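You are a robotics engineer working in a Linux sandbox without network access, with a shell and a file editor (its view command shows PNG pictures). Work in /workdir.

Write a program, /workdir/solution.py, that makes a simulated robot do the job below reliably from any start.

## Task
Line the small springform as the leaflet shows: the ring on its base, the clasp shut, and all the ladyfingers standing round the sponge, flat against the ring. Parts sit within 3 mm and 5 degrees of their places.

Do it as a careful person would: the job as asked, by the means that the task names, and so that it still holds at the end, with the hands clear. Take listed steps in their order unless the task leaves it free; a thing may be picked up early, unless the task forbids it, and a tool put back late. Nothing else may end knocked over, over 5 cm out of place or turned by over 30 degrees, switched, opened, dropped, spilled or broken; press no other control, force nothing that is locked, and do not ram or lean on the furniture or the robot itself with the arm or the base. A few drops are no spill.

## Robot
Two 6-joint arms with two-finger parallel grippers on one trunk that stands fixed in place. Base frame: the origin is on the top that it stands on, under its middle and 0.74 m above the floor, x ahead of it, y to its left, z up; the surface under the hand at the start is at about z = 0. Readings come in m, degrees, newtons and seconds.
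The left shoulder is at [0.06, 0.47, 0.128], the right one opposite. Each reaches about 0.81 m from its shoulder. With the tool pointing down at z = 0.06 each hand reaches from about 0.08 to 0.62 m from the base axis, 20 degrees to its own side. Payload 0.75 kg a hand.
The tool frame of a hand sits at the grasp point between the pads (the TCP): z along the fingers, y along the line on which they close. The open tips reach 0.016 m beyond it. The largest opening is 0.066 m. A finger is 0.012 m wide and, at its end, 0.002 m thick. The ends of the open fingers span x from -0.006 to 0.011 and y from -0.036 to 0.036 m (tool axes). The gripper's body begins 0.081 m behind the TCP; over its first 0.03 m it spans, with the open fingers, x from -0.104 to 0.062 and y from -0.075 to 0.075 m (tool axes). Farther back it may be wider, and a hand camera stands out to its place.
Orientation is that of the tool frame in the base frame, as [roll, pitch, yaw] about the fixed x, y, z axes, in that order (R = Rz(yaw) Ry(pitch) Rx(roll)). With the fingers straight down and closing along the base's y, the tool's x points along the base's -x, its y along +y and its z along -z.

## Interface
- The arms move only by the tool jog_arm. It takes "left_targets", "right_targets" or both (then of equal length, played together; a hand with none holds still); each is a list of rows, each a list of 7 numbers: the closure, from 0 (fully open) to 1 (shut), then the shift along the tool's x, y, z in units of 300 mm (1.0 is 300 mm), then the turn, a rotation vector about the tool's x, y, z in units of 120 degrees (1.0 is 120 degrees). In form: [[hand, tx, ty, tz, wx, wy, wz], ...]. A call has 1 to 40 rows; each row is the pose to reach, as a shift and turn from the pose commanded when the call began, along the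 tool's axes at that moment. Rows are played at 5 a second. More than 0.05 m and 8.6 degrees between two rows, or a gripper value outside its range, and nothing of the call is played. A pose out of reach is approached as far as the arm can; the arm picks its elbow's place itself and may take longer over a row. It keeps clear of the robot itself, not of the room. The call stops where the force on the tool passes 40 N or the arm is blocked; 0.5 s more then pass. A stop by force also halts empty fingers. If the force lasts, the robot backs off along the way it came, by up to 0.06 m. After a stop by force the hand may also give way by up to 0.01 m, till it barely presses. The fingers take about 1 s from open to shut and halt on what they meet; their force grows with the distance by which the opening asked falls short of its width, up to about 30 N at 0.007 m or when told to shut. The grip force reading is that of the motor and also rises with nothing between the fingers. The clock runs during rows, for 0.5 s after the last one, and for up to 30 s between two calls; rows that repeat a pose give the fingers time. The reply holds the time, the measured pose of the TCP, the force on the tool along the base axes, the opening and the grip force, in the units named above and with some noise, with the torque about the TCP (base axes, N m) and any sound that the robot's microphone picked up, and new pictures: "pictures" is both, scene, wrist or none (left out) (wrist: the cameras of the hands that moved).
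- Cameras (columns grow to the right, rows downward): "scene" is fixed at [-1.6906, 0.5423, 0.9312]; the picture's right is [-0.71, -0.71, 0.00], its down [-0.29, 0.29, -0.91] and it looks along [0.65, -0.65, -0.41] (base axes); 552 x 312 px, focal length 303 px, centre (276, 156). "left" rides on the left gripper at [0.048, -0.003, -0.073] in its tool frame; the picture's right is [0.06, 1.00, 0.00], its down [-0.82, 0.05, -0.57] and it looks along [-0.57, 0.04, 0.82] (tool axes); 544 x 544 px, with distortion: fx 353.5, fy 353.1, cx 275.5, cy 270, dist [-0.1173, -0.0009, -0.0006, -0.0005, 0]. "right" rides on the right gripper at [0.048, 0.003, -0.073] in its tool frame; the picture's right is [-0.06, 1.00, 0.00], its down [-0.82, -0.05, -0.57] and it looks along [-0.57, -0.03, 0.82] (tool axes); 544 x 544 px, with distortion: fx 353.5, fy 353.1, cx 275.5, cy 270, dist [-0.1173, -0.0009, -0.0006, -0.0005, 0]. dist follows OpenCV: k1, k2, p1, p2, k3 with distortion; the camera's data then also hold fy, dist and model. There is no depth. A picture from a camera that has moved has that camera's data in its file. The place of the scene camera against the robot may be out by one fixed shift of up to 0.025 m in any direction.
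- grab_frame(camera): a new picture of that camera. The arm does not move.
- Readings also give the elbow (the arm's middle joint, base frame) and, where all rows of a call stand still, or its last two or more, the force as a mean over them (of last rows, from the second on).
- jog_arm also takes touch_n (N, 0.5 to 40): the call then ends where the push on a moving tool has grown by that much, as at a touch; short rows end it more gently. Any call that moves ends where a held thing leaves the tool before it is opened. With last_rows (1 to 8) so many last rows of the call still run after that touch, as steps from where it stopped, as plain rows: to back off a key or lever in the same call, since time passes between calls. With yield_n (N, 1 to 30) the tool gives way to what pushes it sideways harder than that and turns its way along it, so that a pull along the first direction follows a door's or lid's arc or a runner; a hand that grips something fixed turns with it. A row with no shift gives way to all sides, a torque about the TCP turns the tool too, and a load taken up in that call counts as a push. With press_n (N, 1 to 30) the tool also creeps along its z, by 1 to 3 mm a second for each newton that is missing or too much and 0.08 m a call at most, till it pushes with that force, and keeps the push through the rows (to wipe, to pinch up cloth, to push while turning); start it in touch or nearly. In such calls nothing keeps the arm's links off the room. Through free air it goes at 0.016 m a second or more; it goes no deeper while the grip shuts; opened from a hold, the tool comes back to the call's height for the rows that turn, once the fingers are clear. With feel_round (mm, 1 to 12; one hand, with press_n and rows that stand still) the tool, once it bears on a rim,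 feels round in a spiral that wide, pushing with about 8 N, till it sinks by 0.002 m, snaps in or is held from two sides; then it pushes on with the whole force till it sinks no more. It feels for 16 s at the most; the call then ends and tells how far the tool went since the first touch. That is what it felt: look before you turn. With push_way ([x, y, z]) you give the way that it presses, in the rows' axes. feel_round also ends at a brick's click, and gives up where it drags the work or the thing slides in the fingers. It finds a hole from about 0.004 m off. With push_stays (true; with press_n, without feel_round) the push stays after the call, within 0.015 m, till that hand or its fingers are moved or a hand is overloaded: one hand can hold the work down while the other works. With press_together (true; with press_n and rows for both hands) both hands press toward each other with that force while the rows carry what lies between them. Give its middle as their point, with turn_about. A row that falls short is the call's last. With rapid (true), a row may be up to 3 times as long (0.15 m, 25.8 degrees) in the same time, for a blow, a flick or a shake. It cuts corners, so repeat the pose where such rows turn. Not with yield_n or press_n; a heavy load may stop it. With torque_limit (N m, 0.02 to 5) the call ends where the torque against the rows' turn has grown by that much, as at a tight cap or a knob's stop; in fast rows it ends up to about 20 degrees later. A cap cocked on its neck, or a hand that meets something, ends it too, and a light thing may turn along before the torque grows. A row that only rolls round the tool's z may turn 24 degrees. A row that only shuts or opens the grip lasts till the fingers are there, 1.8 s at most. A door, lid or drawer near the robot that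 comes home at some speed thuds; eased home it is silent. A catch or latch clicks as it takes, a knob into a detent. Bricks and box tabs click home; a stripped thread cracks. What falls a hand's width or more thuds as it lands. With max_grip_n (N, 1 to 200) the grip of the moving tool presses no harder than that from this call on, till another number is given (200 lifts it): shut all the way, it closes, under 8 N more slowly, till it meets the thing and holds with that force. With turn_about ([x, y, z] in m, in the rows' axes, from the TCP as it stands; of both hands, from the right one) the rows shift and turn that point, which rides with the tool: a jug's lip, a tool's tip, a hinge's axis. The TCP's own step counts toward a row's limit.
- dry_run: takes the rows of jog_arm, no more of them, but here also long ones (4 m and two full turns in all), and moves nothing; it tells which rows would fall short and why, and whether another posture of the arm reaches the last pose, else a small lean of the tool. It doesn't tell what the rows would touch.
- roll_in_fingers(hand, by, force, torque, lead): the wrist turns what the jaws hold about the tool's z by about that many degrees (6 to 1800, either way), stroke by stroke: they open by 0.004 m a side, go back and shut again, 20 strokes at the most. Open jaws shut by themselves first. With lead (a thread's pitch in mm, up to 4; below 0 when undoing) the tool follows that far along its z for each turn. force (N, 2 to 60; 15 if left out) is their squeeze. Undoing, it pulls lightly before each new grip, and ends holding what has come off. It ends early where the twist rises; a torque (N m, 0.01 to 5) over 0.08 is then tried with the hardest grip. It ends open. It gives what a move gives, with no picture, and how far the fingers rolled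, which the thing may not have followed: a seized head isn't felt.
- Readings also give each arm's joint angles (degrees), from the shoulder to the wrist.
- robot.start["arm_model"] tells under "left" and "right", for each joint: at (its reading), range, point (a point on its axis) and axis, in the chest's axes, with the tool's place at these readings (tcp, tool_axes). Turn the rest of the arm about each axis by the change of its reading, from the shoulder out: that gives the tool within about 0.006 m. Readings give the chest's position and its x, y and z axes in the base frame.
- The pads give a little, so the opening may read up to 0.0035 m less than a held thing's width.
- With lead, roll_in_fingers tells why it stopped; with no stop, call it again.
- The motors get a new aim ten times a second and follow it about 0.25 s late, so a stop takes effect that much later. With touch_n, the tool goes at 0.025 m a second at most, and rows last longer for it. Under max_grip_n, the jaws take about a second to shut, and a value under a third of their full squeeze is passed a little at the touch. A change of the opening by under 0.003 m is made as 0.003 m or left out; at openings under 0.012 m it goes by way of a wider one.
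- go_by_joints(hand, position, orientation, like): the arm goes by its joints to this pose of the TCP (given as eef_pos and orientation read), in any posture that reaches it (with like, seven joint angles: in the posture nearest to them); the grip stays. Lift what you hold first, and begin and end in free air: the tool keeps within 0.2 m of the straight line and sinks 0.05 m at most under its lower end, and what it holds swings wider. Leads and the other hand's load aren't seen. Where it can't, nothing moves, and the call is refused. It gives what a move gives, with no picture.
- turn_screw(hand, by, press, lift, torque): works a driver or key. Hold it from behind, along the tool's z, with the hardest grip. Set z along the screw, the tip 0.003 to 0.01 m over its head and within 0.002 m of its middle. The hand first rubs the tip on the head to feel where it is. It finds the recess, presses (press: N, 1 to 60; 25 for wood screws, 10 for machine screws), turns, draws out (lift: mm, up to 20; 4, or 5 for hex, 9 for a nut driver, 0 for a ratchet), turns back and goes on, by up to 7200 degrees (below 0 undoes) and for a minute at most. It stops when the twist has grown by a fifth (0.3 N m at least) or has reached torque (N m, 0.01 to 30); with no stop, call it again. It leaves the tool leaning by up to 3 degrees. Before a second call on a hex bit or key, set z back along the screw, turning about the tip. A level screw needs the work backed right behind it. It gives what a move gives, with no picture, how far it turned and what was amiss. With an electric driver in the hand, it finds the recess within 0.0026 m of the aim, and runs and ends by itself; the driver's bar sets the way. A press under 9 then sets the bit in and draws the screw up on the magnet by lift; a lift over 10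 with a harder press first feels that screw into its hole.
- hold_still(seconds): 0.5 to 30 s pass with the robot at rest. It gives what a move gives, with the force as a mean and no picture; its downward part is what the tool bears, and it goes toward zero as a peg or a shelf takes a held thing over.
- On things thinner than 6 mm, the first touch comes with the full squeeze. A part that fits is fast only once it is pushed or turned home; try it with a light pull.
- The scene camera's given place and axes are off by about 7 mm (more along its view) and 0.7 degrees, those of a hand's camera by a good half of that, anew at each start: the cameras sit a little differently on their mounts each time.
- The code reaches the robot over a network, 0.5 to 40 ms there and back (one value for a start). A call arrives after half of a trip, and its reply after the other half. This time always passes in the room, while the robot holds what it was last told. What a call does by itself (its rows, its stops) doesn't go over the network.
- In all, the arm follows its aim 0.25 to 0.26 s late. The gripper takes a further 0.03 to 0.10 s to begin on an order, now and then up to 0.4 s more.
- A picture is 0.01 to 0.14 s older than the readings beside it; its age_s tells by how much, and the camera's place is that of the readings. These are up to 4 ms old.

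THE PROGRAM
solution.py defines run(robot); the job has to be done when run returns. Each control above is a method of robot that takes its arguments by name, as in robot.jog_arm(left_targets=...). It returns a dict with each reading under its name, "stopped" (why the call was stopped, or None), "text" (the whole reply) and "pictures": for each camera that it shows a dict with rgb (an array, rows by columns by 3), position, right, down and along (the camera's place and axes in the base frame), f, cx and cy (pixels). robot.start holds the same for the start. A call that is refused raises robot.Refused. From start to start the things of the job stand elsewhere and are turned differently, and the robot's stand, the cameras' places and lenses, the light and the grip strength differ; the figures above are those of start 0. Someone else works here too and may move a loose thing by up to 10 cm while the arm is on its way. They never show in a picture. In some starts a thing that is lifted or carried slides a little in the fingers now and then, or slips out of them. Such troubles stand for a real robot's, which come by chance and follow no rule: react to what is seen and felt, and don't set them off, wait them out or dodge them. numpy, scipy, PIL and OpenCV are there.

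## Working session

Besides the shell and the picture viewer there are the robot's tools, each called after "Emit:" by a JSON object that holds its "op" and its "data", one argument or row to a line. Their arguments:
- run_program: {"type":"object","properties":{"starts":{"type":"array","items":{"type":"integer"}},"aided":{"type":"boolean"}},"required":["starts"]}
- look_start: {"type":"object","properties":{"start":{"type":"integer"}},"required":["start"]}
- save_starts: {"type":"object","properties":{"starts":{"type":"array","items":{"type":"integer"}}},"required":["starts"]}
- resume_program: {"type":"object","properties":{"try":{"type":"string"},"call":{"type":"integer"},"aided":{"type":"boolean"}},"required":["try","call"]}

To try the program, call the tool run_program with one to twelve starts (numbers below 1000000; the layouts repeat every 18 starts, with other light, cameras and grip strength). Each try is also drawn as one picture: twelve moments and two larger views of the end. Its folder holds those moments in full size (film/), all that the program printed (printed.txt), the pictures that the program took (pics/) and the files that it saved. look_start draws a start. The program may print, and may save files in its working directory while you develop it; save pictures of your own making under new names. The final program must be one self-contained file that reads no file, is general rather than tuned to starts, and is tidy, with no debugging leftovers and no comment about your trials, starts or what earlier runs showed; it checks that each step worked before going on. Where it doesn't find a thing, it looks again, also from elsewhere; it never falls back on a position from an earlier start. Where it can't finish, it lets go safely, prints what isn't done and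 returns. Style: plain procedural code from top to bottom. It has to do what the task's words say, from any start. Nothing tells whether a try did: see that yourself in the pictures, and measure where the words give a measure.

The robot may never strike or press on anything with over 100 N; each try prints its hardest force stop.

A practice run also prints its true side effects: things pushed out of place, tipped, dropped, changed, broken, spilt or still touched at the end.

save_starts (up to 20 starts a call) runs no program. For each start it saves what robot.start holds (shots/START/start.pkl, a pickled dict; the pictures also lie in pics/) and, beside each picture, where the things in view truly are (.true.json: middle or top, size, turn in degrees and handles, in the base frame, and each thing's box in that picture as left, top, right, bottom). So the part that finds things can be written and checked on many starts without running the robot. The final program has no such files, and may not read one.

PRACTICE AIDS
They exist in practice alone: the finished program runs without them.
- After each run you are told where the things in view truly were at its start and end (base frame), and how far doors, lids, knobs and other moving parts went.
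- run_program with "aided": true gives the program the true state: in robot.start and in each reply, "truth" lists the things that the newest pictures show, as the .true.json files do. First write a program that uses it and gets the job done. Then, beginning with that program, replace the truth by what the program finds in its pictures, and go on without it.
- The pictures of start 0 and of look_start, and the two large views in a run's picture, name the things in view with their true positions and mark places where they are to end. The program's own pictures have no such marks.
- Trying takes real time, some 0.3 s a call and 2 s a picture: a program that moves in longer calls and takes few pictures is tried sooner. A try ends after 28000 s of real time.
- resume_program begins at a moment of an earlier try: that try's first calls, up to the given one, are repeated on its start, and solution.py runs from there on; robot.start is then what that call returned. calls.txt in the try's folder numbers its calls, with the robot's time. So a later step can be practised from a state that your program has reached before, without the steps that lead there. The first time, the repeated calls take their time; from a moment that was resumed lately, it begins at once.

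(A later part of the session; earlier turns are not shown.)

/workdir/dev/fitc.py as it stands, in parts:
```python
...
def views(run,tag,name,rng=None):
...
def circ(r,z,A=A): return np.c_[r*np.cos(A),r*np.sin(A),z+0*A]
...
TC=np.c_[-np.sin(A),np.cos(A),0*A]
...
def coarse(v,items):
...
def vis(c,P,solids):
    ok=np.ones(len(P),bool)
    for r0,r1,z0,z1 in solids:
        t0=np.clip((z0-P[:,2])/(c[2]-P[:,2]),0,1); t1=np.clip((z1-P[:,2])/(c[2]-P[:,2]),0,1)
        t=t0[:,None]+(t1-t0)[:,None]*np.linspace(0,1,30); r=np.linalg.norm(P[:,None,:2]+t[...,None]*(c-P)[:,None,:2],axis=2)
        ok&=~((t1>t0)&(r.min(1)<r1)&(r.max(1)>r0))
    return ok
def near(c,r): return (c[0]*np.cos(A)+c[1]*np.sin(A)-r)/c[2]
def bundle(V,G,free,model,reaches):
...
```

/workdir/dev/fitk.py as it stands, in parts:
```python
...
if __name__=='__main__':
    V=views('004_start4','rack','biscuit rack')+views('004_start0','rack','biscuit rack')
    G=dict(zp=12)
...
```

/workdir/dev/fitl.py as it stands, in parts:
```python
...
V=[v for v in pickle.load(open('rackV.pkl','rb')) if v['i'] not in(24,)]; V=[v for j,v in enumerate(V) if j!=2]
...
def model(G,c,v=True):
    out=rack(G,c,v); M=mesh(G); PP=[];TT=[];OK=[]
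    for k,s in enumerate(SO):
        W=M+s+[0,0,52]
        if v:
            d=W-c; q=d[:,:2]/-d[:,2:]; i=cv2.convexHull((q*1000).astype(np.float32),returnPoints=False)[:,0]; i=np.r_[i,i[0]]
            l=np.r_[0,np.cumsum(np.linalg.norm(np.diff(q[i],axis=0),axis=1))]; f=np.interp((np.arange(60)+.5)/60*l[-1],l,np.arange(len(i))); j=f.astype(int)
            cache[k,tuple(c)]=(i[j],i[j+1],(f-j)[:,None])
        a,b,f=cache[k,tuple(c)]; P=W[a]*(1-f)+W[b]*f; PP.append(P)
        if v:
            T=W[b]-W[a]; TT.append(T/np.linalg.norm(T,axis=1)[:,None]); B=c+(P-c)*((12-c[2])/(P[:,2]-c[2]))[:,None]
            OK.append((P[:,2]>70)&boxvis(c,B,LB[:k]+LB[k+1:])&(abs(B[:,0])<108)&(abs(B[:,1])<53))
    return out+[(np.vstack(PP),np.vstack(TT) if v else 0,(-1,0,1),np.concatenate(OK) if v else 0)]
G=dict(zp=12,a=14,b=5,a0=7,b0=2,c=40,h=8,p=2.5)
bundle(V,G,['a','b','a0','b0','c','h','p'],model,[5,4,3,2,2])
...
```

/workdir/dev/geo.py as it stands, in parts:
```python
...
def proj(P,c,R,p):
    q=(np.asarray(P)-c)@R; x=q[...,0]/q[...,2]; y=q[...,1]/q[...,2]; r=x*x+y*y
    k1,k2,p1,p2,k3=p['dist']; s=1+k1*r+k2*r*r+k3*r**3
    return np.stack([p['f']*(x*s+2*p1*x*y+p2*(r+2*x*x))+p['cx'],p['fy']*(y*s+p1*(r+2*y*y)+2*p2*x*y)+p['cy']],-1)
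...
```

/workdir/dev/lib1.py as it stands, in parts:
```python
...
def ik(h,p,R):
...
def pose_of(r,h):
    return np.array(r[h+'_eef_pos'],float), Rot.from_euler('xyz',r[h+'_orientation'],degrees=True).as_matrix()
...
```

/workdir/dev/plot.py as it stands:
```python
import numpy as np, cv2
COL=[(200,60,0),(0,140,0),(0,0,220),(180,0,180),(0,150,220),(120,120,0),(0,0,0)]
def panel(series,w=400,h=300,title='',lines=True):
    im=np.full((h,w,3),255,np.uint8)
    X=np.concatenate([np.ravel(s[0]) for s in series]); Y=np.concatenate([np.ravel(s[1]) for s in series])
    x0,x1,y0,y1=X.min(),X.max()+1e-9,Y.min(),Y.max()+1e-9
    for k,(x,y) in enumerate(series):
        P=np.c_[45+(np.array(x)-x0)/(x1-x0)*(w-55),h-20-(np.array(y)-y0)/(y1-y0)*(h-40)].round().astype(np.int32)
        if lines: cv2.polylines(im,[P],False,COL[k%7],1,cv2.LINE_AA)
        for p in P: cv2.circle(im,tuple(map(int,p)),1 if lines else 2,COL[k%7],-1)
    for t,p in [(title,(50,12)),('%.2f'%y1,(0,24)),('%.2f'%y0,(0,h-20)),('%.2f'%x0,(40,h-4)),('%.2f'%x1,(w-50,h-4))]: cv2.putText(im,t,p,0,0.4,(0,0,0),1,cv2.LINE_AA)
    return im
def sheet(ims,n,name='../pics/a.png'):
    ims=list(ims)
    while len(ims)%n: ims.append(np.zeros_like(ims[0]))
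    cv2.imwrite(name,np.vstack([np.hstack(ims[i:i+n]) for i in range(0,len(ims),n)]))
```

View /workdir/pics/a.png

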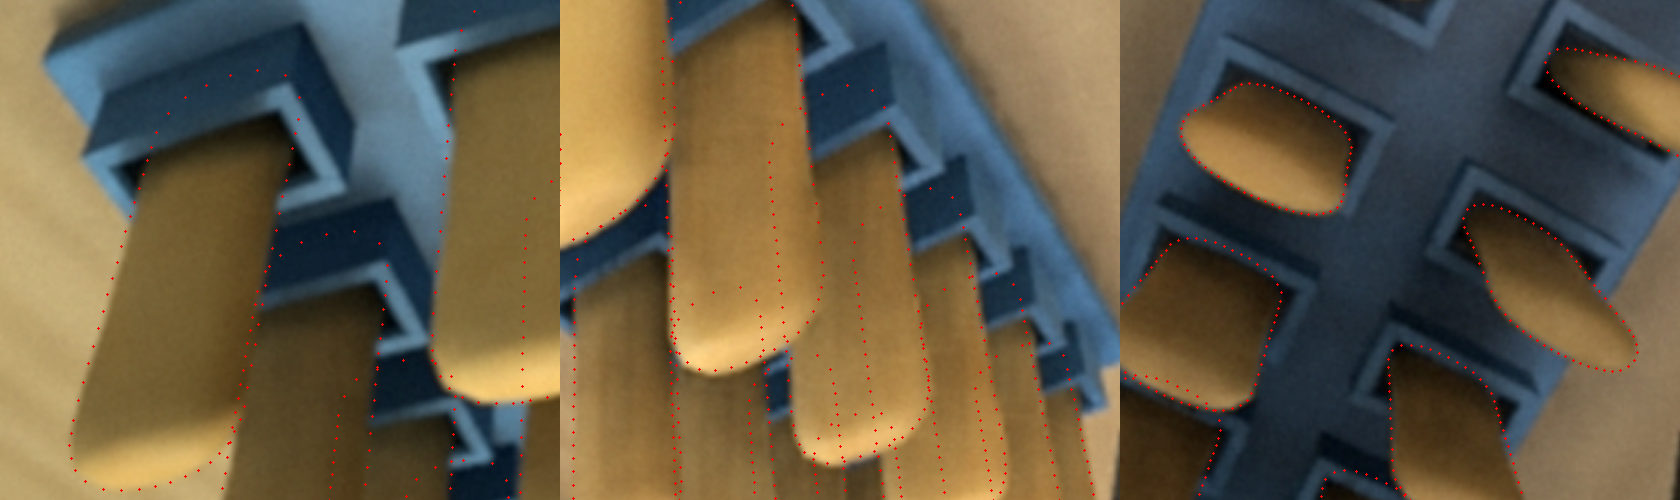

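```bash
cd /workdir/dev; cat > fitb.py <<'E'
s=open('fitl.py').read().split("G=dict(zp")[0].replace("P=W[a]*(1-f)+W[b]*f; PP","P=M[a]*(1-f)+M[b]*f; P[:,:2]*=1-G['w']/100*np.maximum(0,1-(P[:,2:]/30)**2); P=P+s+[0,0,52]; PP").replace("P[:,2]>70","P[:,2]>50")
exec(s)
import lib1,io,contextlib
G=dict(zp=12,a=14,b=5,a0=7,b0=2,c=40,h=8,p=2.5,w=3)
with contextlib.redirect_stdout(io.StringIO()): bundle(V,G,['a','b','a0','b0','h','p','w'],model,[4,3,2,2])
print(G)
for run,ref in (('004_start4',V[7]),('004_start0',V[-1])):
    S=views(run,'step','biscuit rack'); E=[]
    for v in S:
        v['c']=v['c']+ref['c']-ref['c0']; v['R']=ref['R']@ref['R0'].T@v['R']
        with contextlib.redirect_stdout(io.StringIO()): bundle([v],G,[],model,[4,2,2])
        t=np.array([[0,0,60.]]); q=np.degrees(lib1.ik('right',*pose_of(v['r'],'right')))
        D=ref['R0'].T@ref['R']; cc=v['c0']+v['R0']@ref['R0'].T@(ref['c']-ref['c0'])
        E.append(np.r_[q[0],v['O']@(v['c']-v['c0']),v['O']@Rot.from_matrix(v['R']@v['R0'].T).as_rotvec(degrees=True),(proj(t,v['c'],v['R'],v['p'])-proj(t,cc,v['R0']@D,v['p']))[0]])
    print(np.array(E).round(2))
E
python3 fitb.py
```

```text
{'zp': 12, 'a': np.float64(13.949419801592752), 'b': np.float64(5.0744707210992255), 'a0': np.float64(10.422089471266002), 'b0': np.float64(4.059635991197637), 'c': 40, 'h': np.float64(8.89925026486112), 'p': np.float64(2.2918605448260867), 'w': np.float64(4.685388821000308)}
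[[45.69  4.13  1.28 -1.21 -1.18  0.49  2.88  0.23 -0.04]
 [45.82  4.18  1.38 -1.32 -1.18  0.46  2.87  0.18 -0.24]
 [46.25  4.46  1.57 -1.22 -1.18  0.48  2.85 -0.11 -0.56]
 [46.48  4.36  1.44 -1.41 -1.15  0.44  2.86  0.04 -0.55]
 [46.53  4.35  1.59 -1.23 -1.15  0.42  2.88 -0.26 -0.65]
 [46.48  4.3   1.27 -1.17 -1.14  0.46  2.84  0.08 -0.33]
 [46.17  4.47  1.37 -1.37 -1.18  0.43  2.86 -0.04 -0.78]
 [45.83  4.3   1.56 -1.46 -1.26  0.45  2.86  0.07 -0.37]
 [45.55  4.12  1.6  -1.25 -1.28  0.4   2.85 -0.   -0.45]
 [45.1   4.33  1.8  -1.44 -1.29  0.5   2.85 -0.33  0.  ]
 [44.76  4.06  1.49 -1.22 -1.26  0.42  2.85 -0.06 -0.11]
 [44.56  4.32  1.66 -1.39 -1.31  0.48  2.87 -0.28  0.  ]
 [44.52  4.15  1.77 -1.37 -1.33  0.44  2.87 -0.27 -0.11]
 [44.83  4.09  1.45 -1.37 -1.3   0.42  2.85  0.14 -0.13]
 [44.84  4.46  1.47 -1.16 -1.29  0.43  2.87  0.17 -0.8 ]
 [45.14  4.3   1.67 -1.48 -1.26  0.45  2.84 -0.16 -0.25]
 [45.68  4.36  1.5  -1.3  -1.23  0.36  2.87  0.04 -0.94]
 [45.79  4.36  1.44 -1.63 -1.2   0.45  2.84  0.01 -0.22]
 [46.1   4.48  1.46 -1.34 -1.18  0.45  2.85  0.07 -0.65]
 [46.34  4.32  1.7  -1.3  -1.21  0.44  2.87 -0.01 -0.46]]
[[45.55  4.29 -1.16  3.78  1.48  1.69 -0.32  0.01 -0.24]
 [45.58  4.35 -1.15  3.96  1.5   1.65 -0.29 -0.23 -0.65]
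 [45.85  4.25 -1.41  3.97  1.51  1.67 -0.29  0.12 -0.39]
 [45.95  4.65 -1.22  4.01  1.48  1.71 -0.27 -0.1  -0.79]
 [46.    4.4  -1.33  3.91  1.45  1.74 -0.29  0.33 -0.18]
 [45.94  4.45 -0.91  4.01  1.49  1.74 -0.3  -0.49 -0.25]
 [45.64  4.43 -0.93  4.14  1.49  1.66 -0.31 -0.48 -0.8 ]
 [45.43  4.06 -0.8   3.73  1.5   1.68 -0.28 -0.73  0.09]
 [45.18  4.39 -1.04  3.76  1.52  1.76 -0.31 -0.39 -0.04]
 [44.67  4.2  -1.17  3.68  1.5   1.67 -0.31 -0.04 -0.29]
 [44.35  3.91 -0.64  3.65  1.53  1.67 -0.24 -1.15  0.22]
 [44.1   4.15 -0.6   3.69  1.5   1.67 -0.29 -0.94 -0.26]
 [44.13  4.2  -0.74  3.66  1.55  1.58 -0.32 -1.02 -0.93]
 [44.1   4.12 -0.84  3.46  1.51  1.66 -0.31 -0.61 -0.17]
 [44.44  4.06 -1.14  3.66  1.5   1.68 -0.27 -0.16 -0.  ]
 [44.78  4.31 -1.17  3.82  1.46  1.55 -0.28  0.06 -1.33]
 [45.11  4.57 -1.18  3.75  1.51  1.67 -0.28 -0.23 -0.89]
 [45.42  4.37 -0.95  3.94  1.45  1.66 -0.31 -0.21 -0.65]
 [45.57  4.18 -1.37  4.05  1.5   1.68 -0.26  0.1  -0.29]
 [46.01  4.39 -1.35  4.06  1.52  1.68 -0.29 -0.08 -0.58]]
```

```bash
cd /workdir/dev; cat > fitc2.py <<'E'
from fitc import *
def tube(c,r,z,rho):
    P=circ(r,z); m=np.cross(TC,c-P); m/=np.linalg.norm(m,axis=1)[:,None]; return P+rho*m
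def base(G,c,v=True):
    so=[(0,47.5,0,29.5),(0,60,0,10)]
    a=circ(70,G['zf']); b=tube(c,G['rs']-G['rho'],30-G['rho'],G['rho']); d=circ(G['rb'],G['zd']); e=circ(G['re'],G['ze'])
    if not v: return [(a,),(b,),(d,),(e,)]
    return [(a,TC,(1,0,-1),vis(c,a,so)&(near(c,70)<0)),(b,TC,(-1,0,1),near(c,48)<-.05),(d,TC,(-1,0,1),near(c,48)>.05),(e,TC,(1,0,-1),near(c,70)>.0)]
V=views('004_start4','base','small pan base')+views('004_start0','base','small pan base')
G=dict(rs=48,rho=1.5,zf=4,rb=48,zd=12,re=70,ze=1)
for v in V: coarse(v,[(P[ok],T[ok],w) for P,T,w,ok in base(G,v['c'])[:3] if ok.any()])
bundle(V,G,list(G),base,[12,8,5,3,3,2,2,2])
E
python3 fitc2.py | cut -c1-140
```

```text
{'rs': 48.64, 'rho': 5.65, 'zf': 1.76, 'rb': 48.06, 'zd': 9.27, 're': 69.87, 'ze': 0.57}
1 dpos [ -4.4 -13.   -8.2] drot [ 3.63 -4.04 -1.59] 147:-0.08/0.15 180:0.08/0.19 - -
2 dpos [ -3.3 -11.2  -9.2] drot [ 3.82 -4.13  1.81] 115:-0.01/0.15 155:0.06/0.22 - -
3 dpos [ 0.2 11.  -3.5] drot [ -0.05  -3.73 -10.82] 62:-0.01/0.21 91:-0.05/0.19 62:0.02/0.22 17:0.06/0.27
4 dpos [18.4  8.5 -3.2] drot [  0.76  -1.65 -13.59] 54:0.01/0.16 82:-0.03/0.26 65:-0.01/0.24 34:0.00/0.37
5 dpos [-4.9 -6.1 -5.3] drot [ 2.23 -4.79 -4.57] 133:-0.03/0.17 176:0.04/0.16 - -
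6 dpos [-4.5 -5.8 -1.4] drot [ 1.71 -4.36 -1.56] 145:-0.02/0.16 167:-0.00/0.14 - -
7 dpos [-4.4 -5.8 -8.5] drot [ 2.85 -4.24 -5.42] 130:0.01/0.14 135:-0.02/0.19 - -
8 dpos [ 5.7 -7.7 -6.8] drot [ 3.3  -3.42  4.79] 133:0.06/0.19 130:-0.06/0.18 - -
9 dpos [-2.9 -9.1 -7.6] drot [ 2.72 -4.41 -0.12] 156:-0.06/0.15 123:0.11/0.18 13:-0.09/0.20 -
1 dpos [ 0.8 -1.   0.5] drot [-1.67  0.53 -0.96] 180:0.01/0.20 180:-0.02/0.14 - -
2 dpos [ 1.2 -2.  -0.2] drot [-1.7   0.61  1.07] 131:0.06/0.20 165:-0.05/0.20 - -
3 dpos [ 1.6 -2.6  1.6] drot [-1.73  1.62  0.74] 46:0.04/0.21 62:-0.02/0.25 70:-0.00/0.17 63:0.06/0.45
4 dpos [-12.2 -38.1   1.8] drot [-1.25  1.27 16.58] 34:-0.04/0.19 67:0.04/0.36 67:-0.04/0.25 31:0.13/0.96
5 dpos [-3.3 -0.3 -1.1] drot [-1.64  0.86 -0.01] 123:0.01/0.19 100:-0.03/0.16 22:-0.02/0.10 -
6 dpos [-5.2  4.3 -2. ] drot [-1.34  0.81 -1.56] 101:-0.02/0.17 101:0.00/0.12 - -
7 dpos [1.  3.3 1.5] drot [-2.13  0.69 -1.7 ] 98:0.01/0.34 91:-0.01/0.14 53:0.01/0.11 43:-0.02/0.23
8 dpos [1.3 5.2 1.4] drot [-1.87  0.66 -2.29] 110:0.04/0.22 75:-0.04/0.19 48:-0.00/0.11 37:-0.04/0.29
9 dpos [-0.9 -0.1  0.1] drot [-1.66  0.56 -0.57] 106:0.01/0.18 81:-0.01/0.12 53:0.03/0.13 48:-0.02/0.17
```

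```bash
cd /workdir/dev; cat > p1_core.py <<'E'
"""Line a small springform: ring on the base, clasp shut, twelve ladyfingers round the sponge.

The left hand sets the ring on the base, shuts the clasp and brings the pan within reach of the
right hand, which stands the ladyfingers in it. The arms' readings are off by some degrees, so
every picture is matched against outlines of the parts, and one Kalman filter keeps track of the
arms' errors and of where the parts are.

Lengths are in mm, angles in radians, and poses are 4 x 4 matrices.
"""
import cv2
import numpy as np
from scipy.spatial.transform import Rotation

DEG = np.pi / 180
HANDS = ("left", "right")
SIDE = {"left": -1, "right": 1}

# The arms
UPPER_ARM, ELBOW_OFFSET, FOREARM, HAND_LENGTH = 300.0, 59.5, 300.0, 199.8
MAX_STRETCH = 598.0
JOINT_LOW = np.array([-171, -100, 5, -171, -101, -171]) * DEG
JOINT_HIGH = np.array([171, 68, 174, 171, 123, 171]) * DEG
JOINT_FRICTION = np.array([0.24, 0.60, 0.40, 0.18, 0.15, 0.28]) * DEG
JOINT_SAG = np.array([0, 0.3, 0.7, 0, 0.1, 0]) * DEG
FULL_OPENING = 66.0
FINGERTIP = 15.0

# The parts
FLANGE_RADIUS, FLANGE_TOP, FLOOR_TOP = 70.0, 3.0, 10.5
SPONGE_RADIUS, SPONGE_TOP = 48.0, 30.0
RING_INSIDE, BEAD_RADIUS, BEAD, RING_HEIGHT = 61.3, 63.0, 1.5, 52.0
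CLASP_PIVOT, LEVER_LENGTH = (12.0, -68.5, 28.0), 50.0
BISCUIT_HALF = np.array([14.0, 5.0, 40.0])
RACK_HALF, RACK_FLOOR, SOCKET_TOP = np.array([110.0, 55.0]), 12.0, 30.0
SOCKETS = [(x, y) for y in (-28.0, 28.0) for x in (-90.0, -54.0, -18.0, 18.0, 54.0, 90.0)]
BISCUITS = ["ladyfinger %d" % (k + 1) for k in range(len(SOCKETS))]
THINGS = ["base", "ring", "lever", "rack", "left fingers", "right fingers"] + BISCUITS

# An arm's errors: joint offsets, bending, its stand, the camera's mount and what is left over
OFFSETS, BENDING, STAND, MOUNT, SLACK = (slice(k, k + 6) for k in range(0, 30, 6))
SLACK_SIGMA = np.array([0.5] * 3 + [0.15 * DEG] * 3)
ARM_SIGMA = np.r_[np.array([1.5, 1.5, 1.5, 2.5, 2.5, 2.5]) * DEG, [0.7 * DEG] * 6,
                  [2.0] * 3, [0.3 * DEG] * 3, [5.0] * 3, [0.4 * DEG] * 3, SLACK_SIGMA]
INDEX = {"left": np.arange(30), "right": np.arange(30, 60)}
INDEX.update({name: 60 + 6 * k + np.arange(6) for k, name in enumerate(THINGS)})

# What the program knows while it runs
belief = np.zeros(60 + 6 * len(THINGS))
spread = np.zeros((len(belief), len(belief)))
parent, anchor = {}, {}
joints, width, opening, aim, sag, last_look = {}, {}, {}, {}, {}, {}


class Trouble(Exception):
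    """A step did not work."""


# ---------------------------------------------------------------- poses and kinematics

def pose(shift=(0, 0, 0), turn=(0, 0, 0)):
    frame = np.eye(4)
    frame[:3, :3] = cv2.Rodrigues(np.array(turn, float))[0]
    frame[:3, 3] = shift
    return frame


def nudge(six):
    return pose(six[:3], six[3:])


def twist(frame):
    return np.r_[frame[:3, 3], Rotation.from_matrix(frame[:3, :3]).as_rotvec()]


def inverse(frame):
    return np.linalg.inv(frame)


def apply(frame, points):
    return np.asarray(points, float) @ frame[:3, :3].T + frame[:3, 3]


def unit(vectors):
    return vectors / np.maximum(np.linalg.norm(vectors, axis=-1, keepdims=True), 1e-9)


def wrap(angle):
    return (angle + np.pi) % (2 * np.pi) - np.pi


def bearing(vector):
    return np.arctan2(vector[1], vector[0])


def heading(frame):
    return bearing(frame[:2, 0])


def lean(frame):
    return np.arccos(np.clip(frame[2, 2], -1, 1))


def flat(x, y, z=0.0, yaw=0.0):
    return pose((x, y, z), (0, 0, yaw))


def raised(frame, height):
    return flat(0, 0, height) @ frame


def pointing_down(x, y, z, yaw, pitch=0.0):
    return flat(x, y, z, yaw) @ pose(turn=(0, np.pi + pitch, 0))


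def shoulder(hand):
    return np.array([60.0, -470.0 * SIDE[hand], 128.0])


def forward(hand, q):
    return (pose(shoulder(hand), (0, 0, q[0])) @ pose(turn=(0, q[1], 0))
            @ pose((ELBOW_OFFSET, 0, UPPER_ARM), (0, q[2], 0)) @ pose((0, 0, FOREARM), (0, 0, q[3]))
            @ pose(turn=(0, q[4], 0)) @ pose((0, 0, HAND_LENGTH), (0, 0, q[5])))


def wrist_of(hand, frame):
    return frame[:3, 3] - HAND_LENGTH * frame[:3, 2] - shoulder(hand)


def backward(hand, frame):
    wrist = wrist_of(hand, frame)
    upper, kink = np.hypot(ELBOW_OFFSET, UPPER_ARM), np.arctan2(ELBOW_OFFSET, UPPER_ARM)
    bend = np.arccos(np.clip((wrist @ wrist - upper ** 2 - FOREARM ** 2) / (2 * upper * FOREARM), -1, 1))
    swing = bearing(wrist)
    lift = (np.arctan2(np.hypot(*wrist[:2]), wrist[2]) - kink
            - np.arctan2(FOREARM * np.sin(bend), upper + FOREARM * np.cos(bend)))
    rest = pose(turn=(0, -lift - bend - kink, 0)) @ pose(turn=(0, 0, -swing)) @ frame
    return np.array([swing, lift, bend + kink, bearing(rest[:2, 2]), lean(rest),
                     np.arctan2(rest[2, 1], -rest[2, 0])])


def tool_pose(hand, q=None, state=belief):
    """Where the tool truly is at these joint readings."""
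    q = joints[hand] if q is None else q
    errors = state[INDEX[hand]]
    give, slope = errors[BENDING], np.sin(q[1] + q[2])
    bent = [0, give[0] * (np.sin(q[1] + 0.2) + slope - 1), give[1] * (slope - 1),
            give[2] * np.sin(q[3]) + 0.3 * give[3] * np.sin(q[5]),
            give[4] * np.sin(q[1] + q[2] + q[4]) + 0.3 * give[5] * np.cos(q[5]), 0]
    return nudge(errors[STAND]) @ forward(hand, q + errors[OFFSETS] + bent) @ nudge(errors[SLACK])


def camera_mount(hand):
    side = SIDE[hand]
    return (pose((47.8, 2.8 * side, -73.5), (2.4 * side * DEG, 0, 0)) @ pose(turn=(0, -35.03 * DEG, 0))
            @ pose(turn=(0, 0, (90 + 4.18 * side) * DEG)))


def camera_pose(hand, state=belief):
    return tool_pose(hand, state=state) @ camera_mount(hand) @ nudge(state[INDEX[hand]][MOUNT])


def reading_for(hand, goal):
    """The tool pose that is read when the tool is truly at the goal."""
    reading = goal
    for _ in range(5):
        q = backward(hand, reading)
        reading = goal @ inverse(tool_pose(hand, q)) @ forward(hand, q)
    return reading


def in_reach(hand, goal, margin=0.0):
    reading = reading_for(hand, goal)
    q = backward(hand, reading)
    return bool(np.linalg.norm(wrist_of(hand, reading)) < MAX_STRETCH - margin
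                and np.all(q > JOINT_LOW + margin * DEG / 2) and np.all(q < JOINT_HIGH - margin * DEG / 2))


# ---------------------------------------------------------------- where things are

def place_of(name, state=belief):
    if name is None:
        return np.eye(4)
    if name in HANDS:
        return tool_pose(name, state=state)
    return place_of(parent[name], state) @ anchor[name] @ nudge(state[INDEX[name]])


def relative(name, other):
    return inverse(place_of(other)) @ place_of(name)


def loosen(name, mm, degrees):
    """Allow that a thing has moved by about this much along and about its own axes."""
    sigma = np.r_[np.broadcast_to(mm, 3), np.broadcast_to(degrees, 3) * DEG]
    spread[INDEX[name], INDEX[name]] += sigma ** 2


def attach(name, holder, frame, mm, degrees):
    """From now on the thing is taken to ride on the holder (None: the table) at this pose."""
    parent[name], anchor[name] = holder, frame
    belief[INDEX[name]] = 0
    spread[INDEX[name], :] = 0
    spread[:, INDEX[name]] = 0
    loosen(name, mm, degrees)


def riders(name):
    """The thing and all that rides on it."""
    return [name] + [rider for other in parent if parent[other] == name for rider in riders(other)]


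def remember():
    return belief.copy(), spread.copy(), dict(parent), dict(anchor)


def recall(memory):
    belief[:], spread[:] = memory[:2]
    for table, kept in zip((parent, anchor), memory[2:]):
        table.clear()
        table.update(kept)


# ---------------------------------------------------------------- moving

def take_readings(reply):
    for hand in HANDS:
        turn = Rotation.from_euler("xyz", reply[hand + "_orientation"], degrees=True).as_rotvec()
        joints[hand] = backward(hand, pose(np.array(reply[hand + "_eef_pos"]) * 1000, turn))
        width[hand] = reply[hand + "_width"] * 1000


def play(robot, hand, path, **options):
    """Play commanded tool poses, five a second. A stop on the way raises Trouble."""
    while path:
        steps = []
        for frame in path[:40]:
            step = twist(inverse(aim[hand]) @ frame)
            if np.linalg.norm(step[3:]) > 160 * DEG:
                break
            steps.append(step)
        closure = 1 - opening[hand] / FULL_OPENING
        rows = [np.r_[closure, step[:3] / 300, step[3:] / (120 * DEG)].tolist() for step in steps]
        aim[hand], path = path[len(rows) - 1], path[len(rows):]
        reply = robot.jog_arm(**{hand + "_targets": rows}, **options)
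        take_readings(reply)
        if reply["stopped"] or "out of reach" in reply["text"]:
            aim[hand] = forward(hand, joints[hand] - sag[hand])
            raise Trouble("the %s arm was stopped: %s" % (hand, reply["stopped"] or "out of reach"))


def path_to(hand, command, stride):
    """Commanded poses on a straight line to these joint angles; the wrist turns as its joints allow."""
    begin, end = backward(hand, aim[hand]), forward(hand, command)[:3, 3]
    fine = [forward(hand, begin + part * (command - begin)) for part in np.linspace(0, 1, 9)]
    turn = 8 * max(np.linalg.norm(twist(inverse(a) @ b)[3:]) for a, b in zip(fine, fine[1:]))
    count = int(max(np.linalg.norm(end - aim[hand][:3, 3]) / stride, turn / (7.5 * DEG))) + 1
    path = []
    for part in np.arange(1, count + 1) / count:
        frame = forward(hand, begin + part * (command - begin))
        frame[:3, 3] = (1 - part) * aim[hand][:3, 3] + part * end
        path.append(frame)
    return path


def joint_moves(hand, goal, tip):
    """Joint changes toward the goal. Joints that need to turn too little to come unstuck stay,
    and the others make up for them at the tip, a point in the tool's frame."""
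    q = joints[hand]
    target = backward(hand, reading_for(hand, goal))
    if np.abs(target - q).max() > 10 * DEG:
        return target - q
    there = inverse(tool_pose(hand, target) @ pose(tip))
    effect = np.array([twist(there @ tool_pose(hand, target + step) @ pose(tip)) for step in np.eye(6) * 1e-5]).T
    effect *= np.array([1, 1, 1, 30, 30, 30])[:, None] / 1e-5
    moves, free = target - q, np.ones(6, bool)
    for least in ([0, 0, 0, 0.6, 0, 0.9], [0.025, 0.03, 0.03, 0, 0.03, 0]):
        free &= np.abs(moves) > np.array(least) * DEG
        moves = np.zeros(6)
        moves[free] = np.linalg.lstsq(effect[:, free], effect @ (target - q), rcond=None)[0]
    return moves


def move(robot, hand, goal, stride=25.0, tip=(0, 0, FINGERTIP), rest=1):
    """Go straight to a true tool pose, aiming past it by the joints' friction and sag."""
    if not in_reach(hand, goal):
        raise Trouble("the %s hand cannot reach %s" % (hand, np.round(goal[:3, 3])))
    moves = joint_moves(hand, goal, tip)
    target = joints[hand] + moves
    command = np.where(moves != 0, target - sag[hand] + JOINT_FRICTION * np.sign(moves), backward(hand, aim[hand]))
    path = path_to(hand, command, stride)
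    play(robot, hand, path + path[-1:] * rest)
    sag[hand] = sag[hand] + 0.6 * np.clip(joints[hand] - target, -DEG, DEG) * (moves != 0)


def grip(robot, hand, gap, force=200, rows=4):
    opening[hand] = gap
    play(robot, hand, [aim[hand]] * rows, max_grip_n=force)


E
cat > p2_vision.py <<'E'
# ---------------------------------------------------------------- outlines of the parts
# An outline is a list of (points, tangents, colour) in the part's own frame, seen from the eye.
# It runs anticlockwise round the part; colour weighs red, green and blue so that their sum rises
# on the way out of the part. A colour of None accepts any change.

WARMER, COOLER, DARKER, LIGHTER = (1, 0, -1), (-1, 0, 1), (-1, 0, 0.3), (0.5, 0.5, 0)


def circle(radius, z, count=120):
    angle = np.arange(count) * 2 * np.pi / count
    return (np.c_[radius * np.cos(angle), radius * np.sin(angle), np.full(count, float(z))],
            np.c_[-np.sin(angle), np.cos(angle), np.zeros(count)])


def arc(eye, radius, z, colour, facing=(-9, 9), rounding=0.0):
    """The part of a round edge over which the eye leans outward by a slope within facing."""
    points, tangents = circle(radius, z)
    slope = (points[:, :2] @ eye[:2] / radius - radius) / max(eye[2] - z, 1)
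    keep = (slope > facing[0]) & (slope <= facing[1])
    points = points + rounding * unit(np.cross(tangents, eye - points))
    return points[keep], tangents[keep], colour


def line(begin, end, count, colour, inset=0.05):
    begin, end = np.array(begin, float), np.array(end, float)
    part = np.linspace(inset, 1 - inset, count)[:, None]
    return begin + part * (end - begin), np.tile(unit(end - begin), (count, 1)), colour


def base_outline(eye):
    return [arc(eye, FLANGE_RADIUS, FLANGE_TOP - 0.3, WARMER, (-9, 0)),
            arc(eye, FLANGE_RADIUS - 0.1, 1.2, WARMER, (0, 9)),
            arc(eye, SPONGE_RADIUS - 4.5, SPONGE_TOP - 4.5, COOLER, (-9, -0.05), 5.0),
            arc(eye, SPONGE_RADIUS, FLOOR_TOP, COOLER, (0.05, 9))]


def ring_outline(eye):
    top = RING_HEIGHT - BEAD
    edges = [arc(eye, BEAD_RADIUS, top, WARMER, (-9, -0.03), BEAD), arc(eye, BEAD_RADIUS, top, COOLER, (0.05, 9), -BEAD)]
    if parent["ring"] != "base":
        edges.append(arc(eye, RING_INSIDE, 0, DARKER, (-9, -0.05)))
    return edges


def lever_outline():
    return [line((5, -1.5, 9), (42, -1.5, 9), 12, WARMER), line((42, 1.5, 9), (5, 1.5, 9), 12, WARMER)]


def rack_outline(eye):
    corners = np.array([(1, -1), (1, 1), (-1, 1), (-1, -1), (1, -1)]) * RACK_HALF
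    edges = []
    for begin, end in zip(corners, corners[1:]):
        along = end - begin
        slope = unit(np.array([along[1], -along[0]])) @ (eye[:2] - begin) / eye[2]
        z = 0 if slope > 0 else RACK_FLOOR
        points, tangents, colour = line((*begin, z), (*end, z), int(np.linalg.norm(along) / 4), WARMER, 0.02)
        above = points[:, :2] + (eye - points)[:, :2] * (SOCKET_TOP - z) / (eye[2] - z)
        keep = ~np.all(np.abs(above[:, None] - SOCKETS) < (14, 19.5), axis=2).any(axis=1)
        edges.append((points[keep], tangents[keep], colour))
    return edges


def biscuit_mesh():
    cap, angle = np.meshgrid(np.linspace(0, np.pi / 2, 8), (np.arange(40) + 0.5) * np.pi / 20)
    across = [np.sign(part) * np.abs(part) ** 0.87 for part in (np.cos(angle), np.sin(angle))]
    end = np.stack([(10.4 + 3.6 * np.cos(cap)) * across[0], (4.0 + 1.05 * np.cos(cap)) * across[1],
                    31 + 9 * np.sin(cap)], -1).reshape(-1, 3)
    return np.vstack([end, end * (1, 1, -1)])


BISCUIT_MESH = biscuit_mesh()


def biscuit_outline(name, eye):
    toward = unit(eye)
    right = unit(np.cross((0.3, 0.9, 0.1), toward))
    rays = BISCUIT_MESH - eye
    seen = np.c_[rays @ right, rays @ np.cross(toward, right)] / -(rays @ toward)[:, None]
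    hull = cv2.convexHull((seen * 1000).astype(np.float32), returnPoints=False)[:, 0]
    hull = np.r_[hull, hull[0]]
    run = np.r_[0, np.cumsum(np.linalg.norm(np.diff(seen[hull], axis=0), axis=1))]
    count = int(np.clip(run[-1] * 110, 40, 120))
    where = np.interp((np.arange(count) + 0.5) / count * run[-1], run, np.arange(len(hull)))
    begin, end = BISCUIT_MESH[hull[where.astype(int)]], BISCUIT_MESH[hull[where.astype(int) + 1]]
    points = begin + (where % 1)[:, None] * (end - begin)
    points[:, :2] *= 1 - 0.047 * np.maximum(0, 1 - (points[:, 2:] / 30) ** 2)
    keep = points[:, 2] > (-18 if parent[name] == "rack" else -50)
    return [(points[keep], unit(end - begin)[keep], None)]


def finger_corners(hand, side):
    """Along a finger's outline: up its ridge, the ridge's end, both ends of the tip, up its far edge."""
    corners = np.array([(13.7, 13.1, -9.8), (9.05, 1.2, 15.2), (9.05, 0, 15.2), (-1.05, 0, 15.2), (-15.4, 3.9, -24.8)])
    return (corners + (0, width[hand] / 2, 0)) * (1, side, 1)


def fingers_outline(hand):
    edges = []
    for side in (1, -1):
        corners = finger_corners(hand, side)
        edges += [line(*corners[[k, k + 1][::side]], 14, LIGHTER, 0.12) for k in (0, 2, 3)]
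    return edges


def outline(name, eye):
    if name in BISCUITS:
        return biscuit_outline(name, eye)
    if name.endswith("fingers"):
        return fingers_outline(parent[name])
    if name == "lever":
        return lever_outline()
    return {"base": base_outline, "ring": ring_outline, "rack": rack_outline}[name](eye)


def solids(name):
    """Upright oval tubes that block the view: half axes, bottom, top and the share that is hollow."""
    if name in BISCUITS:
        return [(15.5, 6.3, -40, 41, 0)]
    if name == "ring":
        return [(65.5, 65.5, 0, RING_HEIGHT + 0.5, 0.92)]
    if name == "base":
        return [(49, 49, 0, SPONGE_TOP, 0)]
    return []


def own_solids(name):
    return {"ring": [(62.6, 62.6, 1, RING_HEIGHT - 4, 0.99)], "base": [(47.3, 47.3, 0, 24, 0), (60, 60, 0, 9, 0)]}.get(name, [])


def blocked(eye, points, solid):
    half_x, half_y, bottom, top, hollow = solid
    rise = eye[2] - points[:, 2] + 1e-6
    ends = np.clip(np.sort([(bottom - points[:, 2]) / rise, (top - points[:, 2]) / rise], axis=0), 0, 1)
    start, ray = points[:, :2] / (half_x, half_y), (eye - points)[:, :2] / (half_x, half_y)
    nearest = np.clip(-np.sum(start * ray, 1) / (np.sum(ray * ray, 1) + 1e-9), *ends)
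    least, first, last = (np.linalg.norm(start + part[:, None] * ray, axis=1) for part in (nearest, *ends))
    return (ends[1] > ends[0]) & (least < 1) & (np.maximum(first, last) > hollow)


# ---------------------------------------------------------------- pictures

def look(robot, hand):
    """Take a picture. The further the arm has moved, the less its left-over error is known."""
    view = dict(robot.grab_frame(camera=hand)["pictures"][hand], hand=hand)
    frame = np.eye(4)
    frame[:3] = np.c_[view["right"], view["down"], view["along"], np.zeros(3)]
    reading = nudge(twist(frame)) @ inverse(camera_mount(hand))
    take_readings(robot.hold_still(seconds=0.5))
    kept = np.exp(-np.linalg.norm(joints[hand] - last_look[hand]) / (40 * DEG) - 0.02)
    slack = INDEX[hand][SLACK]
    belief[slack] *= kept
    spread[slack, :] *= kept
    spread[:, slack] *= kept
    spread[slack, slack] += (1 - kept ** 2) * SLACK_SIGMA ** 2
    last_look[hand] = joints[hand]
    view["image"] = view["rgb"].astype(np.float32)
    return view


E
sed -n '1,200p' ../runs/006_start0/say.txt >/dev/null; python3 - <<'E'
import pickle
L=pickle.load(open('../runs/004_start0/log.pkl','rb')); print(L[-1].keys(), L[-2].keys())
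E
```

```text
dict_keys(['stopped', 'text', 'taken', 'truth', 'pictures', 'tag', 'cmd']) dict_keys(['stopped', 'text', 'time', 'left_eef_pos', 'left_orientation', 'left_ft_force', 'left_mean force', 'left_wrist_torque', 'left_width', 'left_finger_force', 'left_joint angles', 'left_elbow', 'right_eef_pos', 'right_orientation', 'right_ft_force', 'right_mean force', 'right_wrist_torque', 'right_width', 'right_finger_force', 'right_joint angles', 'right_elbow', 'chest position', 'chest axes', 'truth', 'pictures', 'tag', 'cmd'])
```

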